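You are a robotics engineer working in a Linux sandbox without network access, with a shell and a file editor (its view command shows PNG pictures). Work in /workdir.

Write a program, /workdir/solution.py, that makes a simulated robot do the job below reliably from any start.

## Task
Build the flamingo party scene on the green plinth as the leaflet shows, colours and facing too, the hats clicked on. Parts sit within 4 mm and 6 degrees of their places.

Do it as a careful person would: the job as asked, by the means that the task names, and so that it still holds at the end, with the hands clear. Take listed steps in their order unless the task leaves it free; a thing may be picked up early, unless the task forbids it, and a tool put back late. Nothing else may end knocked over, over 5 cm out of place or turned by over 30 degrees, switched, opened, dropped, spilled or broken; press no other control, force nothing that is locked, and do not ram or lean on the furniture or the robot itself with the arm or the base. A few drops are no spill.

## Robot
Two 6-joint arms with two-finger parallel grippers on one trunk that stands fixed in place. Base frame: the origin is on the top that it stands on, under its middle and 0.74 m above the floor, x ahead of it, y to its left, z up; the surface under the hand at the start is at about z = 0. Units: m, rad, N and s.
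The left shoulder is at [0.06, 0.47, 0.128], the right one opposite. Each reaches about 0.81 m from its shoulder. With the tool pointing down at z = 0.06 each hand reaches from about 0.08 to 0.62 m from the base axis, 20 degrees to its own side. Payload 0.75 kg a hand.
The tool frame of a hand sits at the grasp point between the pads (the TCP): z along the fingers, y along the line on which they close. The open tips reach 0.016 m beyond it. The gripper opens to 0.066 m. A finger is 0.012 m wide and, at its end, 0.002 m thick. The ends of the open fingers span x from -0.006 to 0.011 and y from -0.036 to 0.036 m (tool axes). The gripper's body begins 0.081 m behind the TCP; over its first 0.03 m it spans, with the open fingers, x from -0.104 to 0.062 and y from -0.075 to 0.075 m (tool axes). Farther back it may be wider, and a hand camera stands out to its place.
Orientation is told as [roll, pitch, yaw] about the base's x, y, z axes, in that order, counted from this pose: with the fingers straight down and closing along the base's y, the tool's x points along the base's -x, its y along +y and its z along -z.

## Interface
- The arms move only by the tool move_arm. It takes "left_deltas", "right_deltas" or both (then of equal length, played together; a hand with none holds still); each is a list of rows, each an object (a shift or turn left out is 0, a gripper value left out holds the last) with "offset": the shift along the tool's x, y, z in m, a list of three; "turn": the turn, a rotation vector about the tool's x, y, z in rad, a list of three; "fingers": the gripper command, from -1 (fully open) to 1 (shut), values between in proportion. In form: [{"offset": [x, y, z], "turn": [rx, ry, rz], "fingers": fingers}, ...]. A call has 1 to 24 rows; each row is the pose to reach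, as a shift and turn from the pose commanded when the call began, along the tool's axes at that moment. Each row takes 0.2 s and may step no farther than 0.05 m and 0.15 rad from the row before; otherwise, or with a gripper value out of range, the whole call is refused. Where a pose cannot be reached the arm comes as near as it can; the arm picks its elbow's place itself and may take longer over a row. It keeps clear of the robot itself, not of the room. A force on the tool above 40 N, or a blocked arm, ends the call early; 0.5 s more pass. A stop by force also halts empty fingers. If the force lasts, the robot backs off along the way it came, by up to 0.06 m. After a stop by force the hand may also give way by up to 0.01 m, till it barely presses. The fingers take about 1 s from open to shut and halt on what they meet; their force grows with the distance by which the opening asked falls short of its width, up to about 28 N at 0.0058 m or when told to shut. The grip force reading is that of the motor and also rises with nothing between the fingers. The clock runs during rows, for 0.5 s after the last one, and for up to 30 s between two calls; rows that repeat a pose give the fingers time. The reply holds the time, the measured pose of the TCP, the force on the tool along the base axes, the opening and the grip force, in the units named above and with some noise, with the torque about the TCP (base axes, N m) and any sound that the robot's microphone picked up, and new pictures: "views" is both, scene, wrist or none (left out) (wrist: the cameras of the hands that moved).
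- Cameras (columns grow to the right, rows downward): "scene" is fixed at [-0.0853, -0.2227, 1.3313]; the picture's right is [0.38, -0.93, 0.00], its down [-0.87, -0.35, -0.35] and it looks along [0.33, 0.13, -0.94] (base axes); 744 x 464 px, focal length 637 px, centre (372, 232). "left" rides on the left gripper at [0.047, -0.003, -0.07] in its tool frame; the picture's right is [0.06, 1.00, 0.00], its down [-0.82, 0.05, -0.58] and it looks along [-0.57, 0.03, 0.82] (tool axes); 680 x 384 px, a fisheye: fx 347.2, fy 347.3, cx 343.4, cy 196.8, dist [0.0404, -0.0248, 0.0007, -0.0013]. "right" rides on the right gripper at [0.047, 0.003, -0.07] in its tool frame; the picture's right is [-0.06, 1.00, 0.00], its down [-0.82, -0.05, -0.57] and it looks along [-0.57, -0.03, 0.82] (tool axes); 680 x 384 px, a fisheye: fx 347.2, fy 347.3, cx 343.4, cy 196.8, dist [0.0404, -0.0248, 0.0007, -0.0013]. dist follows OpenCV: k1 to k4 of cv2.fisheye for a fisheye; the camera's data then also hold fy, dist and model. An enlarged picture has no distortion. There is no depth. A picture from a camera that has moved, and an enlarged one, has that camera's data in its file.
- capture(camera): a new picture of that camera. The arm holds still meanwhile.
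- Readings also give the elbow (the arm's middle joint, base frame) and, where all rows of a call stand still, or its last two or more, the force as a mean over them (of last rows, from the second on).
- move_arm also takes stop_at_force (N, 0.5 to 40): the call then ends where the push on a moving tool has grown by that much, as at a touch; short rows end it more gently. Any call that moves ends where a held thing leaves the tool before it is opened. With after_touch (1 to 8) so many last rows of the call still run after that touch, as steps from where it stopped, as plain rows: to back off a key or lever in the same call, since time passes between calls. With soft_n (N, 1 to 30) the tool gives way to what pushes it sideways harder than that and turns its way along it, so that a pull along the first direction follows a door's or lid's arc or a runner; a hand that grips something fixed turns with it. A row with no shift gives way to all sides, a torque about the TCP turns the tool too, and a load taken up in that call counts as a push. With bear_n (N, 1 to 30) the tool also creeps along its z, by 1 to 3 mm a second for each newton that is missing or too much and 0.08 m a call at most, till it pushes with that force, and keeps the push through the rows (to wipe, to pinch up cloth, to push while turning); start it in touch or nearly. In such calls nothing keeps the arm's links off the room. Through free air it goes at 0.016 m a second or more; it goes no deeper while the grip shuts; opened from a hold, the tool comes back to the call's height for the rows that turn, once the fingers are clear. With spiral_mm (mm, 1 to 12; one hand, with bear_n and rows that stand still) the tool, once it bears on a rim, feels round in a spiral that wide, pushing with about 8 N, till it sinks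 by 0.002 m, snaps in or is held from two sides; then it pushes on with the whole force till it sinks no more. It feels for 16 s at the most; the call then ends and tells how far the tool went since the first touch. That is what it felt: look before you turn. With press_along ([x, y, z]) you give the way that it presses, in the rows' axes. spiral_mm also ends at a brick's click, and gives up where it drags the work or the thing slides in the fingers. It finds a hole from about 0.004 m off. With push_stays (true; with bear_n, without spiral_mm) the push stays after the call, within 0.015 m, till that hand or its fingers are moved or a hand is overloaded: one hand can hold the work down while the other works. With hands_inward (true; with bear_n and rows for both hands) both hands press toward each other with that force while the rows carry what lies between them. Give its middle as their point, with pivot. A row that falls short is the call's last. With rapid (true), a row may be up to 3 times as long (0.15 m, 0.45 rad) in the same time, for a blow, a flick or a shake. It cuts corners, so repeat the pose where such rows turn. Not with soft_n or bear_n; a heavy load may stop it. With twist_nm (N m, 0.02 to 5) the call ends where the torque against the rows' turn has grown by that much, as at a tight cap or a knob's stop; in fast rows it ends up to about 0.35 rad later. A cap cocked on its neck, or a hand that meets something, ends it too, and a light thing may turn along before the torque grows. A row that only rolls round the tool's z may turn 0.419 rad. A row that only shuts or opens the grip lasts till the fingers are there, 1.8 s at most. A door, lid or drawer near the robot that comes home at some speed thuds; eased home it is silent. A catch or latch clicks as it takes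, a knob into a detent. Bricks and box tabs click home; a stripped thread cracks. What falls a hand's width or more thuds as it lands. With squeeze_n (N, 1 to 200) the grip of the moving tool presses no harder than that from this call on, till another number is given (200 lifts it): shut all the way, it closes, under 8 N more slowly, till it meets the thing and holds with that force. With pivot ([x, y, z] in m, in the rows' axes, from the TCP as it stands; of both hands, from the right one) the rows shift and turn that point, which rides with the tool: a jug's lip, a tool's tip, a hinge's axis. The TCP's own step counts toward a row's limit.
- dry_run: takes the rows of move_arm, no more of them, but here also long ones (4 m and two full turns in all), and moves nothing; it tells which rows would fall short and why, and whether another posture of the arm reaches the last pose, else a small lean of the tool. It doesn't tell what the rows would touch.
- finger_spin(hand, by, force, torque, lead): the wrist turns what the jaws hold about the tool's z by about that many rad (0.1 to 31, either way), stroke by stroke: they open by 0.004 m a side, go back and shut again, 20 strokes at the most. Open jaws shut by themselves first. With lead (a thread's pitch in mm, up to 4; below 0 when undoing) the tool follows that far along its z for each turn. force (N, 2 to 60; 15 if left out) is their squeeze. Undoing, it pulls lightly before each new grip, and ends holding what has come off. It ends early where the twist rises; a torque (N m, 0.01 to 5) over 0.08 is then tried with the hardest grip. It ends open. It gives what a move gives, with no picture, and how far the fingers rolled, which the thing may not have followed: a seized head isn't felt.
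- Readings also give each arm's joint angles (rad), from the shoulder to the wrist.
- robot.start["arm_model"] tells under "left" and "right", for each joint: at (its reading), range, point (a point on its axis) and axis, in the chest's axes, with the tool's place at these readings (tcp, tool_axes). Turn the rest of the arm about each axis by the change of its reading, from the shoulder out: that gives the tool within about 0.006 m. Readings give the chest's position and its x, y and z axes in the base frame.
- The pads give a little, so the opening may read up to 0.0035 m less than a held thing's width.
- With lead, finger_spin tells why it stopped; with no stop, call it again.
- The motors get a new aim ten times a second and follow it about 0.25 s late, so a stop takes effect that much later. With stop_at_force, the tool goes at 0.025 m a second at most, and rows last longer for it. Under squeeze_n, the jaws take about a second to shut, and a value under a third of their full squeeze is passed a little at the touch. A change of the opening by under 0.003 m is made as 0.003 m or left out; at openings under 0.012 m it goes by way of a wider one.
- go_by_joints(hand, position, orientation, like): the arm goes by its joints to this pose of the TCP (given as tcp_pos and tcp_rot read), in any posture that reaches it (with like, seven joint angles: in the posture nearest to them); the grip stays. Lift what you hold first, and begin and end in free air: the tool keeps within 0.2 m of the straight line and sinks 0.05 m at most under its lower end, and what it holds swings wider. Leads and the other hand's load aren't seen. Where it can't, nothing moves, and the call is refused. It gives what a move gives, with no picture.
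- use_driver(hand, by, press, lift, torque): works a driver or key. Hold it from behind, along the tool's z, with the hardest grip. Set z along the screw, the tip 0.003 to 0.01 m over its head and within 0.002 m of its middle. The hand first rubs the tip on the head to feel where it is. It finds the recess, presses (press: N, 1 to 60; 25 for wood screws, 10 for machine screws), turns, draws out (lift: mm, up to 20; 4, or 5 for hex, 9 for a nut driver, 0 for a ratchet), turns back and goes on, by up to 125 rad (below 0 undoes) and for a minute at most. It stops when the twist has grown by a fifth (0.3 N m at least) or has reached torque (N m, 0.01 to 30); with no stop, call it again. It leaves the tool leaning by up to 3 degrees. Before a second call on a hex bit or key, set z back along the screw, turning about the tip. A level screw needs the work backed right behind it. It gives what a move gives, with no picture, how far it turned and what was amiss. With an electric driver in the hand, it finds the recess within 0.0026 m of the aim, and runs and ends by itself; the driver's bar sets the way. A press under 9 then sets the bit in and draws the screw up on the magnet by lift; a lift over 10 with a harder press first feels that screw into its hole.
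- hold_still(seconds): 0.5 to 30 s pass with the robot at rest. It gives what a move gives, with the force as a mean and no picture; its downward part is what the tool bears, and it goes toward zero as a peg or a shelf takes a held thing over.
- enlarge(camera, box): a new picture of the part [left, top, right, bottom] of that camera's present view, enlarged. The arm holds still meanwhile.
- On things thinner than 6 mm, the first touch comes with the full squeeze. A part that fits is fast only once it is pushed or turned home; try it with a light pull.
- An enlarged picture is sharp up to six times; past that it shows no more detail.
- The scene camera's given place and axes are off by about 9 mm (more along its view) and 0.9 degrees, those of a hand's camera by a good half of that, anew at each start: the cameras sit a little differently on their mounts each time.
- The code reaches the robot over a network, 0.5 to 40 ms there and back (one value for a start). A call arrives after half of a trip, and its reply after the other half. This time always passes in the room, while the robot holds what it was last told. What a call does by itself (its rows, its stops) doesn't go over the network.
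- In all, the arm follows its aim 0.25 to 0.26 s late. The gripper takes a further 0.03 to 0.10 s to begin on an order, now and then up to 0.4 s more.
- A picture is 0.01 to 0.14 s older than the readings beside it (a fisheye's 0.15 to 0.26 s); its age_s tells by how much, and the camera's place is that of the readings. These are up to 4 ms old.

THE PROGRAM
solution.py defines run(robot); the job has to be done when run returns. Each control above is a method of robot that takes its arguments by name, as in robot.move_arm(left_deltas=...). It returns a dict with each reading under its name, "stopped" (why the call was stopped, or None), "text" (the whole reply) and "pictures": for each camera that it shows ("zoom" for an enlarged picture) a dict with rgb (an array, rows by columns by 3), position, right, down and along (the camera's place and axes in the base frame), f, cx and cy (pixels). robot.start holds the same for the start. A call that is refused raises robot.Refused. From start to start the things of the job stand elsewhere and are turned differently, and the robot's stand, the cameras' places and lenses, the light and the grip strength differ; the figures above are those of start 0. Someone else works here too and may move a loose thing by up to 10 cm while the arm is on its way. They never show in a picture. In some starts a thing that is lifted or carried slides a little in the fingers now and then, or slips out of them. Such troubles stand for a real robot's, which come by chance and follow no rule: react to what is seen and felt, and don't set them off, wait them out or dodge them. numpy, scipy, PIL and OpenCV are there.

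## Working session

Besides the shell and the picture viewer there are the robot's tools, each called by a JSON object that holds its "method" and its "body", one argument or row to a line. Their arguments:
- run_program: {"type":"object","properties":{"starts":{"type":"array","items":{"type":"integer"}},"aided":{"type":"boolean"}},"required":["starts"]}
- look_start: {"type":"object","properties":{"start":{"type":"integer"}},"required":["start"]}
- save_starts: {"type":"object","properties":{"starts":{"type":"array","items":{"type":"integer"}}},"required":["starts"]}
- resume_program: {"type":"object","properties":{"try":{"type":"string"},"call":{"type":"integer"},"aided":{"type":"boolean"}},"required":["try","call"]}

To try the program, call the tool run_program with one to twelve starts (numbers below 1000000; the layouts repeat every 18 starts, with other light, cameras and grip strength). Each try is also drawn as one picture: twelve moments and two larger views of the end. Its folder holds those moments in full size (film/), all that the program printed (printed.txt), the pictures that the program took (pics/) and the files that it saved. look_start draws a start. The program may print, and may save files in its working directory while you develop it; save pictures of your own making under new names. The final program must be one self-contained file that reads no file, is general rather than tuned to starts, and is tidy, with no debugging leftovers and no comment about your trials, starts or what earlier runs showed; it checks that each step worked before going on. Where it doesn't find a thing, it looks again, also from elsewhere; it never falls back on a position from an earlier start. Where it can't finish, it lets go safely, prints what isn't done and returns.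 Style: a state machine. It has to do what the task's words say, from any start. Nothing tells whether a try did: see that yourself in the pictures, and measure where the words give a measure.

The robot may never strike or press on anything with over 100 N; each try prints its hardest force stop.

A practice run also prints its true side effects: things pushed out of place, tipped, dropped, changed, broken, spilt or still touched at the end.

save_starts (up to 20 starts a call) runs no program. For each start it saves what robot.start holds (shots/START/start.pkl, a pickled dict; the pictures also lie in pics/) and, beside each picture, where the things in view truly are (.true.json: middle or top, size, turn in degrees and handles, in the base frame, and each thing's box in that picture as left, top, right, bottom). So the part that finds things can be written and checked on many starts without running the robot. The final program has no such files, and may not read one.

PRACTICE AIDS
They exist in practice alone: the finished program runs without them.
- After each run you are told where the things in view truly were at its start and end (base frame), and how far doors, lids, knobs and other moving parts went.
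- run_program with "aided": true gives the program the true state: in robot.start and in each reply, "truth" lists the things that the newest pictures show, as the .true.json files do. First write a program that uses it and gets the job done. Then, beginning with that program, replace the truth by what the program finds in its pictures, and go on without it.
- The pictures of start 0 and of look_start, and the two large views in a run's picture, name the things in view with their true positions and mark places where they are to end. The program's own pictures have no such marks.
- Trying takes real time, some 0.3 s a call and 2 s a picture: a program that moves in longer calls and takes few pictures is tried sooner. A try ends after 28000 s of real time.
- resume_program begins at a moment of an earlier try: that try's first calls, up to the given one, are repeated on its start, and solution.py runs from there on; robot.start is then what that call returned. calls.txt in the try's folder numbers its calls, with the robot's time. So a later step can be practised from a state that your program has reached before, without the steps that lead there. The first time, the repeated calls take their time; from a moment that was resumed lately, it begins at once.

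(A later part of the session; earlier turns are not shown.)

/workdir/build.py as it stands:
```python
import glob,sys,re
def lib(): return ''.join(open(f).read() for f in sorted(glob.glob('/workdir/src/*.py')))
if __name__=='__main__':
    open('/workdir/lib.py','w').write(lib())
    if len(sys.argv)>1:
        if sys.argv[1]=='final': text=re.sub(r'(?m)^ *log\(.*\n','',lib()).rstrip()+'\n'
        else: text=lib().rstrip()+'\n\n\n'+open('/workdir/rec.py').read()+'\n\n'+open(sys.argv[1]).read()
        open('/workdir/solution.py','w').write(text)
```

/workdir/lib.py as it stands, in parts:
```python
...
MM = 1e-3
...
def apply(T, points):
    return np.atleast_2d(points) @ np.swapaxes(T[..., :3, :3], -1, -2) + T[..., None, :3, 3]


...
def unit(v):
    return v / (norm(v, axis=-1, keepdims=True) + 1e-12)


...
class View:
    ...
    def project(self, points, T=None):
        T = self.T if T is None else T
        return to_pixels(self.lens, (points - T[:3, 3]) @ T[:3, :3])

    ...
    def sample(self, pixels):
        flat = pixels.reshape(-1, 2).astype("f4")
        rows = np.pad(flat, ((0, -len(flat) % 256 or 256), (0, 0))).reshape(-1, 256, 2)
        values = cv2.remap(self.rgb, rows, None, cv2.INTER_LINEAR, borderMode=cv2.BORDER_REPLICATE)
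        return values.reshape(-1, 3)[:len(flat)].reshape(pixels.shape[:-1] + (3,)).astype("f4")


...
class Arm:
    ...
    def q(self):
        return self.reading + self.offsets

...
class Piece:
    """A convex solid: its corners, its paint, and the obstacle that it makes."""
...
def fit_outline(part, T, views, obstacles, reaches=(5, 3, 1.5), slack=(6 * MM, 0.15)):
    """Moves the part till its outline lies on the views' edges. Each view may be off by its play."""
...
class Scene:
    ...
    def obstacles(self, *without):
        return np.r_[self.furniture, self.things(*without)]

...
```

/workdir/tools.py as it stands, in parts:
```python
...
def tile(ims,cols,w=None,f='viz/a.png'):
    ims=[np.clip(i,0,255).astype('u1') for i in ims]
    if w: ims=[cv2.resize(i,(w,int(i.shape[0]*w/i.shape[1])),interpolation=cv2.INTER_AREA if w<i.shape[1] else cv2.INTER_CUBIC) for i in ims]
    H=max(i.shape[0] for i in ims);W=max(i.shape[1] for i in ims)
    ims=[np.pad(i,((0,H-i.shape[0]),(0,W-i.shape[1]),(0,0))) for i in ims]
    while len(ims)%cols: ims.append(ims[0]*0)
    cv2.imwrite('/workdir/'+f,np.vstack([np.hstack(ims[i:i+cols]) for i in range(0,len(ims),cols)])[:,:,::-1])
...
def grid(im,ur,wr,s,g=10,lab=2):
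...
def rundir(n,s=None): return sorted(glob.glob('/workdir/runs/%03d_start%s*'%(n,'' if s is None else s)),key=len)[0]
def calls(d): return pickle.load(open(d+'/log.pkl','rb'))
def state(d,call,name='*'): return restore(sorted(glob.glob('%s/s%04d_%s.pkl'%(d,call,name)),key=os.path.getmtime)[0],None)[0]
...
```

View /workdir/viz/a.png

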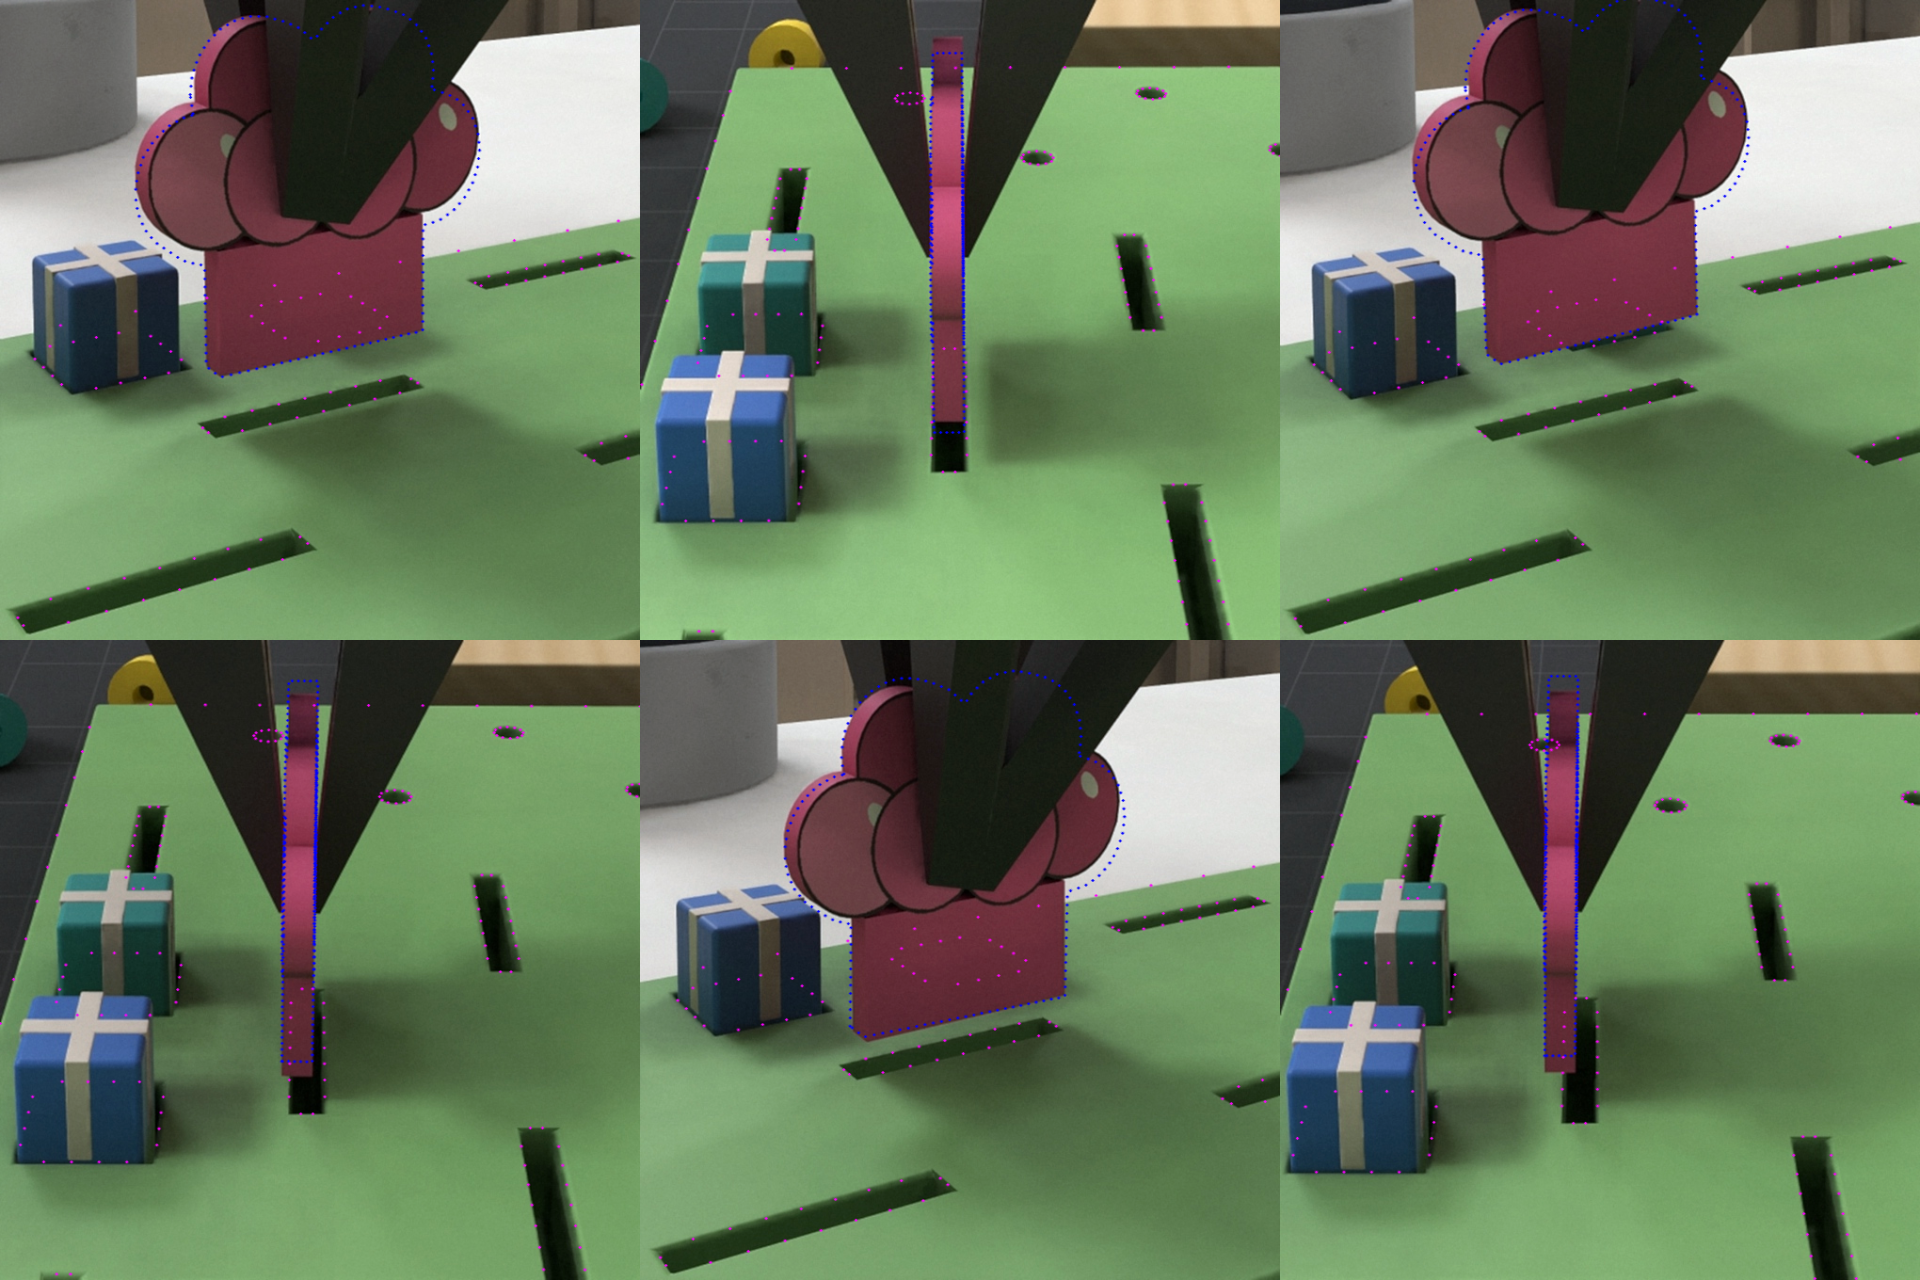

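```bash
cd /workdir && cat src/e_plinth.py src/h_scene.py
```

```text
# --------------------------------------------- the plinth, and calibration on it
# Plinth frame: middle of its top, x to its back, y to the left as seen from its front.

PLINTH_HALF = np.array([62, 126]) * MM
PLINTH_TOP = 26 * MM
SLOTS = np.array([[-46, 62, 2.4, 15.5], [-46, -62, 2.4, 15.5], [-18, 0, 2.4, 15.5], [12, 36, 2.4, 15.5],
                  [12, -34, 2.4, 15.5], [46, 0, 2.4, 50.5], [-46, 17, 8.75, 8.75], [-46, -17, 8.75, 8.75]]) * MM
HOLES = np.array([[-26, 110], [-2, 82], [-2, -82], [-26, -110], [22, 112], [44, 85], [44, -85], [22, -112]]) * MM
HOLE_RADIUS = 2.9 * MM
# The corners at the open fingers' ends that a hand's own camera sees, in the tool frame.
FINGER_CORNERS = np.array([[7.8, -33.3, 16], [-2, -33.3, 16], [7.8, 33.3, 16], [-2, 33.3, 16]]) * MM


def plinth_rims():
    """Points on the rims of the plinth's top, with the directions that lead onto the top."""
    points, onto = [], []
    for x, y, *half in np.r_[SLOTS, [[0, 0, *PLINTH_HALF]]]:
        outer = half[0] == PLINTH_HALF[0]
        for k, sign in itertools.product((0, 1), (-1, 1)):
            count = 20 // (k + 1) if outer else int(np.clip(half[1 - k] / (2 * MM), 2, 16))
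            across, along = np.eye(3)[k] * sign, np.eye(3)[1 - k]
            for t in np.linspace(-1, 1, count + 2)[1:-1]:
                points.append([x, y, 0] + across * half[k] + along * t * half[1 - k])
                onto.append(-across if outer else across)
    for (x, y), outward in itertools.product(HOLES, heading(np.arange(12) * 30 * DEG)):
        points.append([x, y, 0] + HOLE_RADIUS * outward)
        onto.append(outward)
    return np.array(points), np.array(onto)


RIMS, ONTO_TOP = plinth_rims()


def scan_lines(view, pixels, normals, reach):
    """The colours along each pixel's normal, at half-pixel steps."""
    steps = np.arange(-reach - 3, reach + 3.1, 0.5)
    along = normals[:, None, ::-1] * [1, -1]
    line = pixels[:, None] + steps[:, None] * normals[:, None]
    return steps, sum(view.sample(line + k * along) for k in (-0.7, 0, 0.7)) / 3


def strongest(steps, strength, score):
    """Where along each line the score peaks, to a fraction of a step, and that step's index."""
    i = np.argmax(score[:, 6:-6], 1) + 6
    a, b, c = (strength[np.arange(len(i)), i + k] for k in (-1, 0, 1))
    return steps[i] + 0.5 * np.clip(0.5 * (a - c) / np.minimum(a - 2 * b + c, -1e-9), -1, 1), i, (b >= a) & (b >= c)


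def image_normals(view, points, tangents, outward, T=None):
    pixels = view.project(points, T)
    normals = unit((view.project(points + 1e-4 * tangents, T) - pixels)[:, ::-1] * [1, -1])
    side = np.sum((view.project(points + 1e-4 * outward, T) - pixels) * normals, 1)
    return pixels, normals * np.where(side < 0, -1, 1)[:, None]


def find_rims(view, T, reach, usable):
    """The rims as seen by a camera at about T in the plinth frame."""
    points, onto = RIMS[usable], ONTO_TOP[usable]
    pixels, normals = image_normals(view, points, np.cross(onto, Z), onto, T)
    steps, colours = scan_lines(view, pixels, normals, reach)
    rise = 2 * ndimage.gaussian_filter1d(colours[..., 1], 1.5, axis=1, order=1)
    green = is_paint(colours, "green")
    shift, i, peaked = strongest(steps, rise, rise * np.roll(green, -4, 1))
    n = np.arange(len(i))
    good = peaked & (rise[n, i] > 4) & green[n, i + 4] & view.inside(pixels, reach + 3)
    return points[good], (pixels + shift[:, None] * normals)[good], normals[good]


def robust_fit(residuals, size, scale, prior=None, rounds=4):
    """Small parameters that null the residuals; also their information and the residuals left."""
    x = np.zeros(size)
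    prior = prior or (lambda v: v)
    for _ in range(rounds):
        r, p = residuals(x), prior(x)
        J = np.stack([residuals(x + d) - r for d in 1e-6 * np.eye(size)], 1) / 1e-6
        P = np.stack([prior(x + d) - p for d in 1e-6 * np.eye(size)], 1) / 1e-6
        weighted = J.T / (scale ** 2 + r ** 2)
        information = weighted @ J + P.T @ P
        x = x - np.linalg.solve(information, weighted @ r + P.T @ p)
    return x, information, residuals(x)


def fit_camera(view, T, reaches, usable, slack):
    """Refines the camera's pose T in the plinth frame; slack is how far off that may be."""
    guess = T
    for reach in reaches:
        points, pixels, normals = find_rims(view, T, reach, usable)
        x, information, left = robust_fit(
            lambda v: np.sum((view.project(points, T @ from_twist(v)) - pixels) * normals, 1), 6, reach / 5,
            lambda v: to_twist(inv(guess) @ T @ from_twist(v)) / slack)
        T = T @ from_twist(x)
    return T, information, int(np.sum(np.abs(left) < 0.35 * reach))


def top_map(view, T, half=(0.13, 0.19)):
    """The view redrawn in the plane z = 0 as seen from T, one pixel to a millimetre."""
    x, y = np.meshgrid(*(np.arange(-h, h, MM) for h in half), indexing="ij")
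    pixels = view.project(np.dstack([x, y, 0 * x]), T)
    return view.sample(pixels) * view.inside(pixels, 0)[..., None]


def match_openings(view, T):
    """Pairs the dark spots in the green with the plinth's openings: a score and a better T."""
    rgb = top_map(view, T)
    green = is_paint(rgb, "green")
    if green.sum() < 8000:
        return 0, T
    green &= rgb[..., 1] > 0.75 * np.median(rgb[green, 1])
    contours, tree = cv2.findContours(green.astype("u1"), cv2.RETR_CCOMP, cv2.CHAIN_APPROX_NONE)
    spots = np.array([c[:, 0, ::-1].mean(0) - np.array(green.shape) / 2 for c, links in zip(contours, tree[0])
                      if links[3] >= 0 and cv2.contourArea(c) > 15]).reshape(-1, 2)[:40] * MM
    if len(spots) < 6:
        return 0, T
    model = np.r_[SLOTS[:, :2], HOLES]
    turned = model @ turn(2, np.arange(-0.14, 0.15, 0.02))[:, :2, :2]
    offsets = spots[:, None] - turned[:, None]
    best, distances = 0, None
    for offset in offsets:
        trials = norm(offset - offset.reshape(-1, 1, 1, 2), axis=-1)
        scores = np.exp(-(trials.min(2) / (5 * MM)) ** 2).sum(1)
        if scores.max() > best:
            best, distances = scores.max(), trials[scores.argmax()]
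    paired = distances.min(1) < 9 * MM
    points = np.pad(model[distances.argmin(1)[paired]], ((0, 0), (0, 1)))
    pixels = view.project(np.pad(spots[paired], ((0, 0), (0, 1))), T)
    x = robust_fit(lambda v: (view.project(points, T @ from_twist(v)) - pixels).ravel(), 6, 2.0,
                   lambda v: v / 0.04, rounds=8)[0]
    return best, T @ from_twist(x)


def rough_plinth(views):
    """The plinth's pose from the green patches of its size; its front shows in its openings."""
    found = []
    for view in views:
        green = (view.paints & bit("green") > 0).astype("u1")
        contours = cv2.findContours(green, cv2.RETR_EXTERNAL, cv2.CHAIN_APPROX_NONE)[0]
        for contour in sorted(contours, key=len)[-3:]:
            outline = view.at_height(contour[:, 0], PLINTH_TOP)[:, :2].astype("f4")
            middle, size, angle = cv2.minAreaRect(outline)
            misfit = norm(np.sort(size) - 2 * PLINTH_HALF)
            found.append((misfit, middle, (angle + 90 * (size[0] > size[1])) * DEG, view))
    found = [f for f in sorted(found, key=lambda f: f[0])[:3] if f[0] < 0.05]
    if not found:
        raise Setback("the green plinth was not seen")
    guesses = [pose((*middle, PLINTH_TOP)) @ turn(2, angle + flip)
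               for _, middle, angle, _ in found for flip in (0, np.pi)]
    return max(guesses, key=lambda P: sum(match_openings(f[3], inv(P) @ f[3].T)[0] for f in found))


def find_fingers(arm, views):
    """The fingers are what stays dark in all of a hand's views. Gives FINGER_CORNERS' pixels."""
    brightest = np.max([view.rgb[..., 0] for view in views if view.arm is arm], 0).astype("f4")
    arm.blind = cv2.dilate((brightest < np.percentile(brightest, [10, 85]).mean()).astype("u1"), np.ones((5, 5)))
    large = cv2.resize(brightest, None, fx=4, fy=4, interpolation=cv2.INTER_CUBIC)
    expected = to_pixels(arm.lens, apply(inv(arm.mount), FINGER_CORNERS)).reshape(2, 2, 2)
    corners = []
    for (u, v), inward in zip((4 * expected.mean(1)).astype(int), (1, -1)):
        patch = large[v - 240:v + 240, u - 280:u + 280]
        labels = ndimage.label(patch < np.percentile(patch, [3, 60]).mean())[0]
        spots = np.argwhere(labels == np.bincount(labels[labels > 0]).argmax())[:, ::-1] + [u - 280, v - 240]
        for direction in ((0.7 * inward, -0.7), (inward, 0.07)):
            corners.append((spots[np.argsort(spots @ direction)[-6:]].mean(0) + 0.5) / 4 - 0.5)
    return np.array(corners)


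def calibrate(arms, views):
    """Finds the arms' joint offsets, camera mounts and bases, and the plinth's pose, from the views."""
    for arm in arms:
        arm.gains = white_balance([view.lens["rgb"] for view in views if view.arm is arm])
    for view in views:
        view.develop()
    first = rough_plinth(views)
    corners = {arm: find_fingers(arm, views) for arm in arms}
    per_arm = np.r_[15, 8, 8, 40, 30, 40, [4] * 3, [6] * 3, 1.5, 1.5, 1, 6, 6, 1]
    spread = np.r_[per_arm, per_arm, 50, 50, 0.3, 0.3, 0.3, 200] / 1000
    sightings = []

    def adopt(x):
        for arm, own in zip(arms, x[:-6].reshape(2, 3, 6)):
            foot = pose(SHOULDERS[arm.side])
            arm.offsets, arm.mount = own[0], arm.given_mount @ from_twist(own[1])
            arm.base = foot @ from_twist(own[2]) @ inv(foot)
        return first @ from_twist(x[-6:])

    def residuals(x):
        plinth = adopt(x)
        result = [x / spread]
        for arm in arms:
            result.append(2 * (to_pixels(arm.lens, apply(inv(arm.mount), FINGER_CORNERS)) - corners[arm]).ravel())
            own = [s for s in sightings if s[0].arm is arm]
            if own:
                cameras = arm.tool_at([s[0].reading + arm.offsets for s in own]) @ arm.mount
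                errors = to_twist(inv(plinth @ [s[1] for s in own]) @ cameras)
                result += [s[2] @ error for s, error in zip(own, errors)]
        return np.concatenate(result)

    x = np.zeros(len(spread))
    for rough in (True, False):
        plinth, sightings = adopt(x), []
        for view in views:
            view.place()
            T = inv(plinth) @ view.T
            score, T = match_openings(view, T) if rough else (np.inf, T)
            if score > 5:
                T, information, count = fit_camera(view, T, (4, 3, 2), view.covers(RIMS, T), 0.02)
                if count > 100:
                    doubt = inv(information) + np.diag(np.repeat([0.2 * MM, 0.0006], 3) ** 2)
                    sightings.append((view, T, inv(np.linalg.cholesky(doubt))))
        x = least_squares(residuals, x, loss="soft_l1", f_scale=2, x_scale=spread, max_nfev=25).x
    if min(sum(s[0].arm is arm for s in sightings) for arm in arms) < 4:
        raise Setback("the plinth was seen too seldom to calibrate on")
    plinth = adopt(x)
    for view in views:
        view.place()
    return plinth


# ---------------------------------------------------------------- the scene

MAT_TOP, RACK_TOP, CLUTTER_TOP = 6 * MM, 22 * MM, 75 * MM


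def votes(views, points, *paints):
    """How many views cover each point, and how many of them show each of the paints there."""
    counts = np.zeros((1 + len(paints),) + points.shape[:-1], "u1")
    for view in views:
        shown = view.covers(points) & (norm(points - view.eye, axis=-1) < 0.5)
        bits = view.lookup(points, view.paints)
        counts += np.array([shown] + [shown & (bits & paint > 0) for paint in paints])
    return counts


def blocks(mask, cell, corner, top, least_area, trim=1):
    """Boxes that stand on the table under the mask's large patches."""
    mask = cv2.morphologyEx(mask.astype("u1"), cv2.MORPH_CLOSE, np.ones((3, 3)))
    mask = cv2.morphologyEx(mask, cv2.MORPH_OPEN, np.ones((11, 11)))
    found = [np.zeros((0, 16))]
    for contour in cv2.findContours(mask, cv2.RETR_EXTERNAL, cv2.CHAIN_APPROX_NONE)[0]:
        if cv2.contourArea(contour) * cell ** 2 > least_area:
            points = contour[:, 0, ::-1] * cell + corner
            angle = cv2.minAreaRect(points.astype("f4"))[2] * DEG
            low, high = np.percentile(points @ turn(2, angle)[:2, :2], (trim, 100 - trim), axis=0)
            T = turn(2, angle) @ pose(np.r_[(low + high) / 2, top / 2])
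            found.append(box(T, np.r_[high - low + cell, top] / 2))
    return np.vstack(found)


def find_leaflet(views, plinth):
    """The leaning plane behind the plinth in which the views agree on the leaflet's green drawings."""
    across, up = combinations(np.arange(-0.3, 0.3, 0.008), np.arange(0.03, 0.36, 0.008))
    sheet = np.c_[0 * up, across, up]
    views = [view for view in views if view.T[:3, 2] @ plinth[:3, 0] > 0.1]

    def plane(foot, lean):
        return plinth @ pose((foot, 0, -PLINTH_TOP)) @ turn(1, lean)

    def agreement(place):
        seen, green = votes(views, apply(plane(*place), sheet), bit("green")).astype(float)
        return np.sum(green * (green - 1)) / (np.sum(green * (seen - 1)) + 100)

    best = max(itertools.product(np.arange(0.14, 0.32, 0.02), np.arange(0.1, 0.6, 0.15)), key=agreement)
    for step in (0.01, 0.005):
        best = max((np.add(best, (i * step, j * step * 8)) for i in (-1, 0, 1) for j in (-1, 0, 1)), key=agreement)
    seen, green = votes(views, apply(plane(*best), sheet), bit("green"))
    drawn = across[(green > 1) & (green > 0.5 * seen)]
    left, right = (drawn.max() + 0.05, drawn.min() - 0.05) if len(drawn) > 50 else (0.3, -0.3)
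    return box(plane(*best) @ pose((0.05, (left + right) / 2, 0.2)), (0.052, (left - right) / 2, 0.22))


class Scene:
    """What is known about the table: the plinth, the furniture and the parts."""

    def __init__(self, plinth, views):
        self.plinth, self.parts = plinth, kit()
        cell, corner = 2.5 * MM, np.array([0.08, -0.5])
        x, y = np.meshgrid(np.arange(0.08, 0.6, cell), np.arange(-0.5, 0.5, cell), indexing="ij")
        self.leaflet = find_leaflet(views, plinth)
        table = np.dstack([x, y, 0 * x])
        in_front = (table - self.leaflet[0, :3]) @ self.leaflet[0, 3:12:3] < -0.055
        seen, dark, white = votes(views, table + MAT_TOP * Z, bit("dark"), bit("white"))
        self.mat = blocks((seen > 0) & (white < 0.5 * seen) & (dark > white) & in_front, cell, corner, MAT_TOP, 0.04)
        seen, wood, ground = votes(views, table + RACK_TOP * Z, bit("wood"), bit("dark") | bit("green"))
        self.racks = blocks((wood > 0.3 * seen) & (ground < 0.15 * seen) & (wood > 1), cell, corner, RACK_TOP, 0.008, 9)
        seen, cloth = votes(views, table + 0.04 * Z, bit("yellow") | bit("blue") | bit("teal"))
        clutter = blocks(cloth > 0.4 * seen, cell, corner, CLUTTER_TOP, 0.004)
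        clutter[:, 12:14] += 0.006
        room = [box(pose((1.72, 0, 0)), (1, 2, 2)), capsule(0 * Z, 1.3 * Z, 0.055)]
        room += [box(pose((0, y, 0)), (2, 1, 2)) for y in (-1.63, 1.63)]
        room += [box(pose(foot * [1, 1, 0]), (0.1, 0.1, 0.03)) for foot in SHOULDERS.values()]
        self.surroundings = np.vstack([self.leaflet, clutter, *room])

    @property
    def floors(self):
        slab = box(self.plinth @ pose(-PLINTH_TOP / 2 * Z), (*PLINTH_HALF, PLINTH_TOP / 2))
        return np.vstack([box(pose(-0.1 * Z), (2, 2, 0.1)), self.mat, self.racks, slab])

    @property
    def furniture(self):
        return np.r_[self.floors, self.surroundings]

    def find_studs(self, views):
        """The small wooden studs that stand on the mat."""
        for mat in self.mat:
            x, y = np.meshgrid(*(np.arange(0.02 - half, half - 0.02, 1.5 * MM) for half in mat[12:14]), indexing="ij")
            points = apply(pose(mat[:3], mat[3:12].reshape(3, 3)), np.dstack([x, y, 0 * x + 7 * MM]))
            seen, wood = votes(views, points, bit("wood"))
            clear = gaps(np.r_[self.floors[2:], self.things()], points) > 8 * MM
            labels, count = ndimage.label((wood > 0.4 * seen) & (wood > 1) & clear)
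            for stud in (points[labels == k + 1] for k in range(count)):
                if 6 < len(stud) < 30 and np.ptp(stud, axis=0).max() < 9 * MM:
                    middle = stud.mean(0)
                    self.surroundings = np.r_[self.surroundings, capsule(middle - 4 * MM * Z, middle + 3 * MM * Z, 2 * MM)]

    def things(self, *without):
        """The parts that are known to be somewhere, as obstacles."""
        return np.vstack([np.zeros((0, 16))] + [moved(part.T, part.shape.boxes) for part in self.parts
                                                if part.T is not None and part not in without])

    def obstacles(self, *without):
        return np.r_[self.furniture, self.things(*without)]

    def mouth(self, part):
        return (part.bearer.T if part.bearer else self.plinth) @ part.seat

    def goal(self, part):
        return self.mouth(part) @ pose(-part.shape.depth * Z)

    def grounded(self, part):
        """The part's pose, lifted out of the floor where it was seen a little too low."""
        sunk = -gaps(self.floors, apply(part.T, part.shape.corners)).min()
        return shifted(part.T, sunk * Z) if 0 < sunk < 4 * MM else part.T

    def could_rest(self, shape, poses, leeway):
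        """Whether a part at each pose would touch something below without lying in it."""
        balls = apply(poses, shape.balls[:, :3])
        clear = gaps(self.floors, balls, shape.balls[:, 3], 0.05)
        plugged = (poses[..., 2, 2] > 0.97) & (np.abs(poses[..., 2, 3] - 10 * MM) < 4 * MM + leeway)
        return plugged | ((clear.min(-1) > -leeway) & (clear.min(-1) < leeway + 0.012))

    def try_at(self, part, spot, views):
        """The pose at the spot in which the part looks most like the views, and how much it does."""
        others = self.obstacles(part, *(p for p in self.parts if p.T is not None and norm(p.heart - spot) < 0.012))
        views = [view for view in views if view.sees(spot + 0.008 * unit(view.eye - spot), others)]
        views = sorted(views, key=lambda view: view.pixel_size(spot))[:7]
        poses = resting_poses(part.shape, spot)
        poses = poses[self.could_rest(part.shape, poses, 7 * MM)]
        best = (0.0, None)
        if len(views) < 2 or not len(poses):
            return best
        scores = likeness(part, poses, views, self.floors) + 0.3 * (poses[:, 2, 2] > 0.99)
        for _ in range(4):
            if scores.max() < max(0.55, best[0]):
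                break
            first = poses[scores.argmax()]
            T = fit_outline(part, first, views, others, (6, 4, 3), (5 * MM, 0.07)).T
            fit = fit_outline(part, T, views, others, (2.5, 1.5))
            if self.could_rest(part.shape, fit.T, 4 * MM):
                best = max(best, (likeness(part, fit.T, views, others) * fit.support, fit.T), key=lambda b: b[0])
            alike = [0, 2] if part.shape.turns == 1 else [2]
            scores[(np.sum(poses[:, :3, alike] * first[:3, alike], 1) > np.cos(20 * DEG)).all(1)] = 0
        return best

    def try_in_racks(self, part, views):
        """The backdrop has no telling colour: it is looked for standing anywhere in a rack."""
        others, poses = self.obstacles(part), []
        for rack in self.racks:
            for k in (0, 1):
                x, y = combinations(np.arange(-rack[12 + k], rack[12 + k], 0.005), np.arange(-0.02, 0.021, 0.005))
                foot = pose((*rack[:2], RACK_TOP - part.shape.depth), rack[3:12].reshape(3, 3))
                poses += list(foot @ turn(2, k * np.pi / 2) @ pose(np.c_[x, y, 0 * x]))
        if not poses:
            return 0.0, None
        T = poses[likeness(part, np.array(poses), views, others).argmax()]
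        views = [view for view in views if view.covers(apply(T, part.shape.heart))[0]]
        if len(views) < 2:
            return 0.0, None
        fit = fit_outline(part, T, views, others, (6, 4, 2.5, 2), (5 * MM, 0.04))
        return 1.5 * fit.support, fit.T if shows_text(fit.T, views) else fit.T @ turn(2, np.pi)

    def find(self, parts, views):
        """Looks for the parts in the views. Those that aren't found are left without a pose."""
        for part in parts:
            part.lose()
        for colour in sorted({part.colour for part in parts}, reverse=True):
            wanted = [part for part in parts if part.colour == colour]
            unlike = [part for part in self.parts if part.colour != colour]
            if colour == "beige":
                trials = [(*self.try_in_racks(part, views), part) for part in wanted]
            else:
                spots = [spot for spot in find_spots(colour, views, self.furniture)
                         if gaps(self.things(*unlike), spot[None])[0] > 3 * MM]
                trials = [(*self.try_at(part, spot, views), part) for part in wanted for spot in spots]
            for score, T, part in sorted(trials, key=lambda trial: -trial[0]):
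                if T is not None and part.T is None:
                    heart = apply(T, part.shape.heart)
                    if gaps(self.things(*unlike), heart)[0] > 2 * MM:
                        if score > 0.35:
                            part.T = self.tidied(part.shape, T)
                            log("found", str(part), float(score), 1000 * part.heart, part.T[:3, 2])
                        elif part.lost_at is None:
                            part.lost_at = heart[0]

    def tidied(self, shape, T):
        """Of the poses that look the same: a lying round part's level one, a bunch's that faces the front."""
        if shape.turns == 0:
            return pose(T[:3, 3], frame(T[:3, 2], -Z if T[2, 2] < 0.95 else X))
        return T @ turn(2, np.pi) if shape.kind == "bunch" and T[:3, 0] @ self.plinth[:3, 0] < 0 else T

    def move_plinth(self, plinth):
        for part in self.parts:
            if part.seated:
                part.T = plinth @ inv(self.plinth) @ part.T
        self.plinth = plinth

    def register(self, views):
        """Follows the plinth's small shifts by its rims in close views, and sets the views' poses by them."""
        things, cameras = self.things() + 1.5 * MM * np.eye(16)[15], {}
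        for view in views:
            rims = apply(self.plinth, RIMS)
            usable = view.sees(rims + 0.5 * MM * Z, things)
            if usable.sum() > 15:
                size = view.pixel_size(rims[usable]).mean()
                reaches = [int(np.clip(reach * MM / size, 2, 50)) for reach in (7, 3.5, 2, 1, 0.5)]
                T, _, count = fit_camera(view, inv(self.plinth) @ view.T, reaches, usable,
                                         np.repeat([3 * MM, 0.006], 3))
                if count > max(12, 0.3 * usable.sum()):
                    cameras[view] = T
        if cameras:
            drift = np.mean([to_twist(inv(self.plinth) @ view.T @ inv(T)) for view, T in cameras.items()], 0)
            self.move_plinth(self.plinth @ from_twist(drift * [1, 1, 0, 0, 0, 1]))
        for view, T in cameras.items():
            view.T, view.play = self.plinth @ T, 0.15 * MM
        return len(cameras)
```

```bash
cd /workdir && cat > v2.py <<'E'
from tools import *
d=rundir(21,4);L=calls(d)
for lo,hi in ((174,181),(204,211),(244,251)):
    for i in range(lo,hi):
        n,k,o,t=L[i-1]
        print(i,n,t,[x for x in k if 'deltas' in x],o.get('t'),*([1000*np.array(o['left_tcp_pos']),1000*np.array(o['right_tcp_pos'])] if 'left_tcp_pos' in o else [list(o.keys()),o['pictures']['zoom'].get('age_s')]))
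print(L[176][2]['text'][:1500])
E
python3 v2.py
```

```text
174 enlarge measure [] None ['stopped', 'text', '4.56 times; it has an f, cx and cy of its own', 'pictures'] 0.184
175 move_arm carry ['left_deltas'] 297.8 [293.5 -44.7  70.7] [391.  -99.8  97.4]
176 move_arm measure ['right_deltas'] 299.4 [293.5 -44.3  70.3] [391.8 -98.2  98.9]
177 enlarge measure [] None ['stopped', 'text', '4.60 times; it has an f, cx and cy of its own', 'pictures'] 0.193
178 move_arm measure ['right_deltas'] 303.7 [293.3 -43.9  68.9] [ 270.7 -377.3  296. ]
179 move_arm measure ['right_deltas'] 309.0 [293.4 -43.8  67.5] [ 298.6 -193.3  147. ]
180 enlarge measure [] None ['stopped', 'text', '5.54 times; it has an f, cx and cy of its own', 'pictures'] 0.188
204 move_arm recover ['left_deltas'] 345.8 [293.6 -43.9  83.6] [ 297.2 -193.2  143. ]
205 move_arm carry ['left_deltas'] 347.3 [294.  -44.6  70.4] [ 297.1 -193.3  143. ]
206 move_arm measure ['right_deltas'] 349.0 [293.9 -44.3  69.9] [ 298.8 -194.   145.4]
207 enlarge measure [] None ['stopped', 'text', '5.58 times; it has an f, cx and cy of its own', 'pictures'] 0.182
208 move_arm measure ['right_deltas'] 354.6 [293.5 -43.6  68.1] [ 301.6 -339.   287. ]
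209 move_arm measure ['right_deltas'] 358.7 [293.  -43.5  67.2] [390.1 -97.6  98.4]
210 enlarge measure [] None ['stopped', 'text', '4.51 times; it has an f, cx and cy of its own', 'pictures'] 0.194
244 move_arm recover ['left_deltas'] 410.6 [292.8 -43.1  87.3] [391.  -95.9  94.6]
245 move_arm carry ['left_deltas'] 412.2 [292.5 -44.   72.6] [391.  -95.9  94.5]
246 move_arm measure ['right_deltas'] 413.7 [292.4 -44.1  72. ] [391.1 -97.4  98.2]
247 enlarge measure [] None ['stopped', 'text', '4.51 times; it has an f, cx and cy of its own', 'pictures'] 0.186
248 move_arm measure ['right_deltas'] 418.0 [292.2 -43.6  70.1] [ 271.7 -378.1  295.3]
249 move_arm measure ['right_deltas'] 423.3 [291.6 -43.2  68.8] [ 299.8 -193.4  147.8]
250 enlarge measure [] None ['stopped', 'text', '5.55 times; it has an f, cx and cy of its own', 'pictures'] 0.195
4.60 times; it has an f, cx and cy of its own
```

```bash
cd /workdir && export OMP_NUM_THREADS=1 OPENBLAS_NUM_THREADS=1
cat > v3.py <<'E'
from tools import *
def tab_only(part):
    p=copy.copy(part);s=copy.copy(part.shape);p.shape=s
    s.pieces=[q if i==0 else Piece(q.corners,None,q.box) for i,q in enumerate(s.pieces)];return p
def face(job,v,T,ur,wr,s=.06,g=5):
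    side=np.sign((v.eye-T[:3,3])@T[:3,0])
    w,u=np.meshgrid(np.arange(wr[1],wr[0],-s),np.arange(ur[0],ur[1],s),indexing='ij')
    P=apply(T,np.dstack([0*u+2*side,u,w])*MM);return grid(v.sample(v.project(P)),ur,wr,s,g,1)
if __name__=='__main__':
  ims=[]
  for s,c in ((4,180),(0,242),(0,310),(7,239)):
    job=state(rundir(21,s),c,'insert');p=job.part
    v=max(job.views,key=lambda v:abs(unit(v.eye-p.heart)@p.T[:3,0]))
    f=fit_outline(tab_only(p),p.T,[v],job.scene.obstacles(p),(2,1,.5),(1*MM,.02))
    ims.append(face(job,v,f.T,(-27,27),(-2,48),.06))
  tile(ims,2)
E
python3 v3.py
```

```text
(no output)
```

View /workdir/viz/a.png

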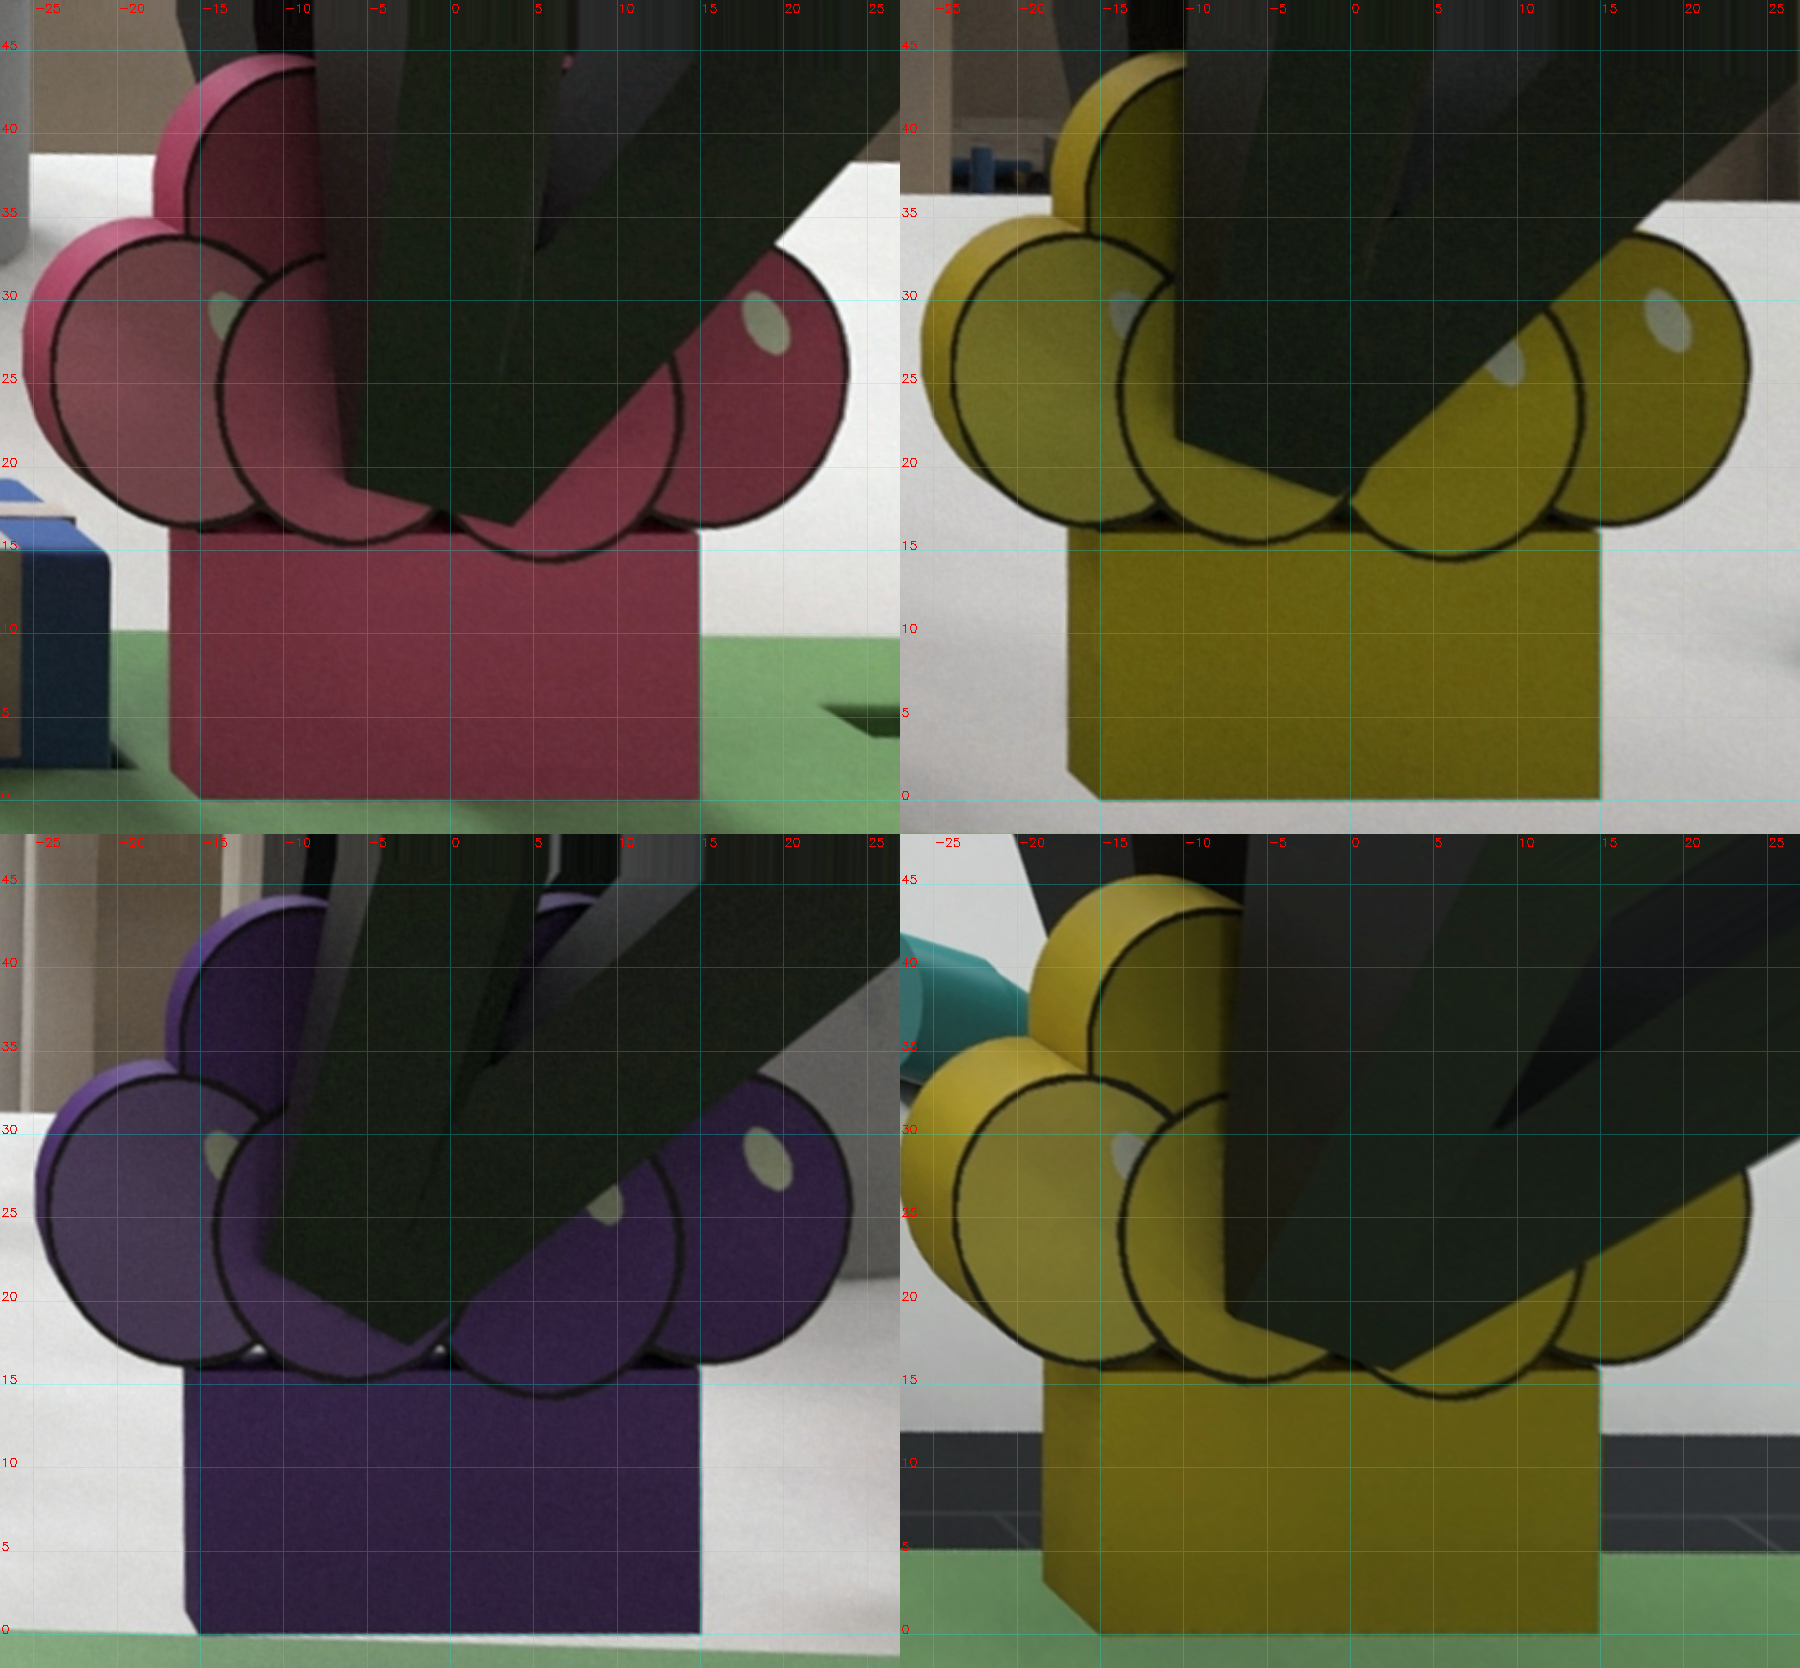

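```bash
cd /workdir && export OMP_NUM_THREADS=1 OPENBLAS_NUM_THREADS=1 && cat > v4.py <<'E'
from v3 import *
ims=[]
for s,c in ((0,571),(0,642),(0,690),(0,715)):
    job=state(rundir(21,s),c,'insert');p=job.part
    print([float(unit(v.eye-p.heart)@p.T[:3,0]) for v in job.views])
    v=max(job.views,key=lambda v:abs(unit(v.eye-p.heart)@p.T[:3,0]))
    f=fit_outline(tab_only(p),p.T,[v],job.scene.obstacles(p),(2,1,.5),(1*MM,.004))
    ims.append(face(job,v,f.T,(-34,34),(-2,122),.13))
tile(ims,4)
E
python3 v4.py
```

```text
[0.8093279383570362, -0.47442050497501537]
[0.8175404493466554, -0.46186515038918596]
[-0.4818751028930472, 0.8565268091199919]
[0.8606602069160505, -0.0111144925546922]
```

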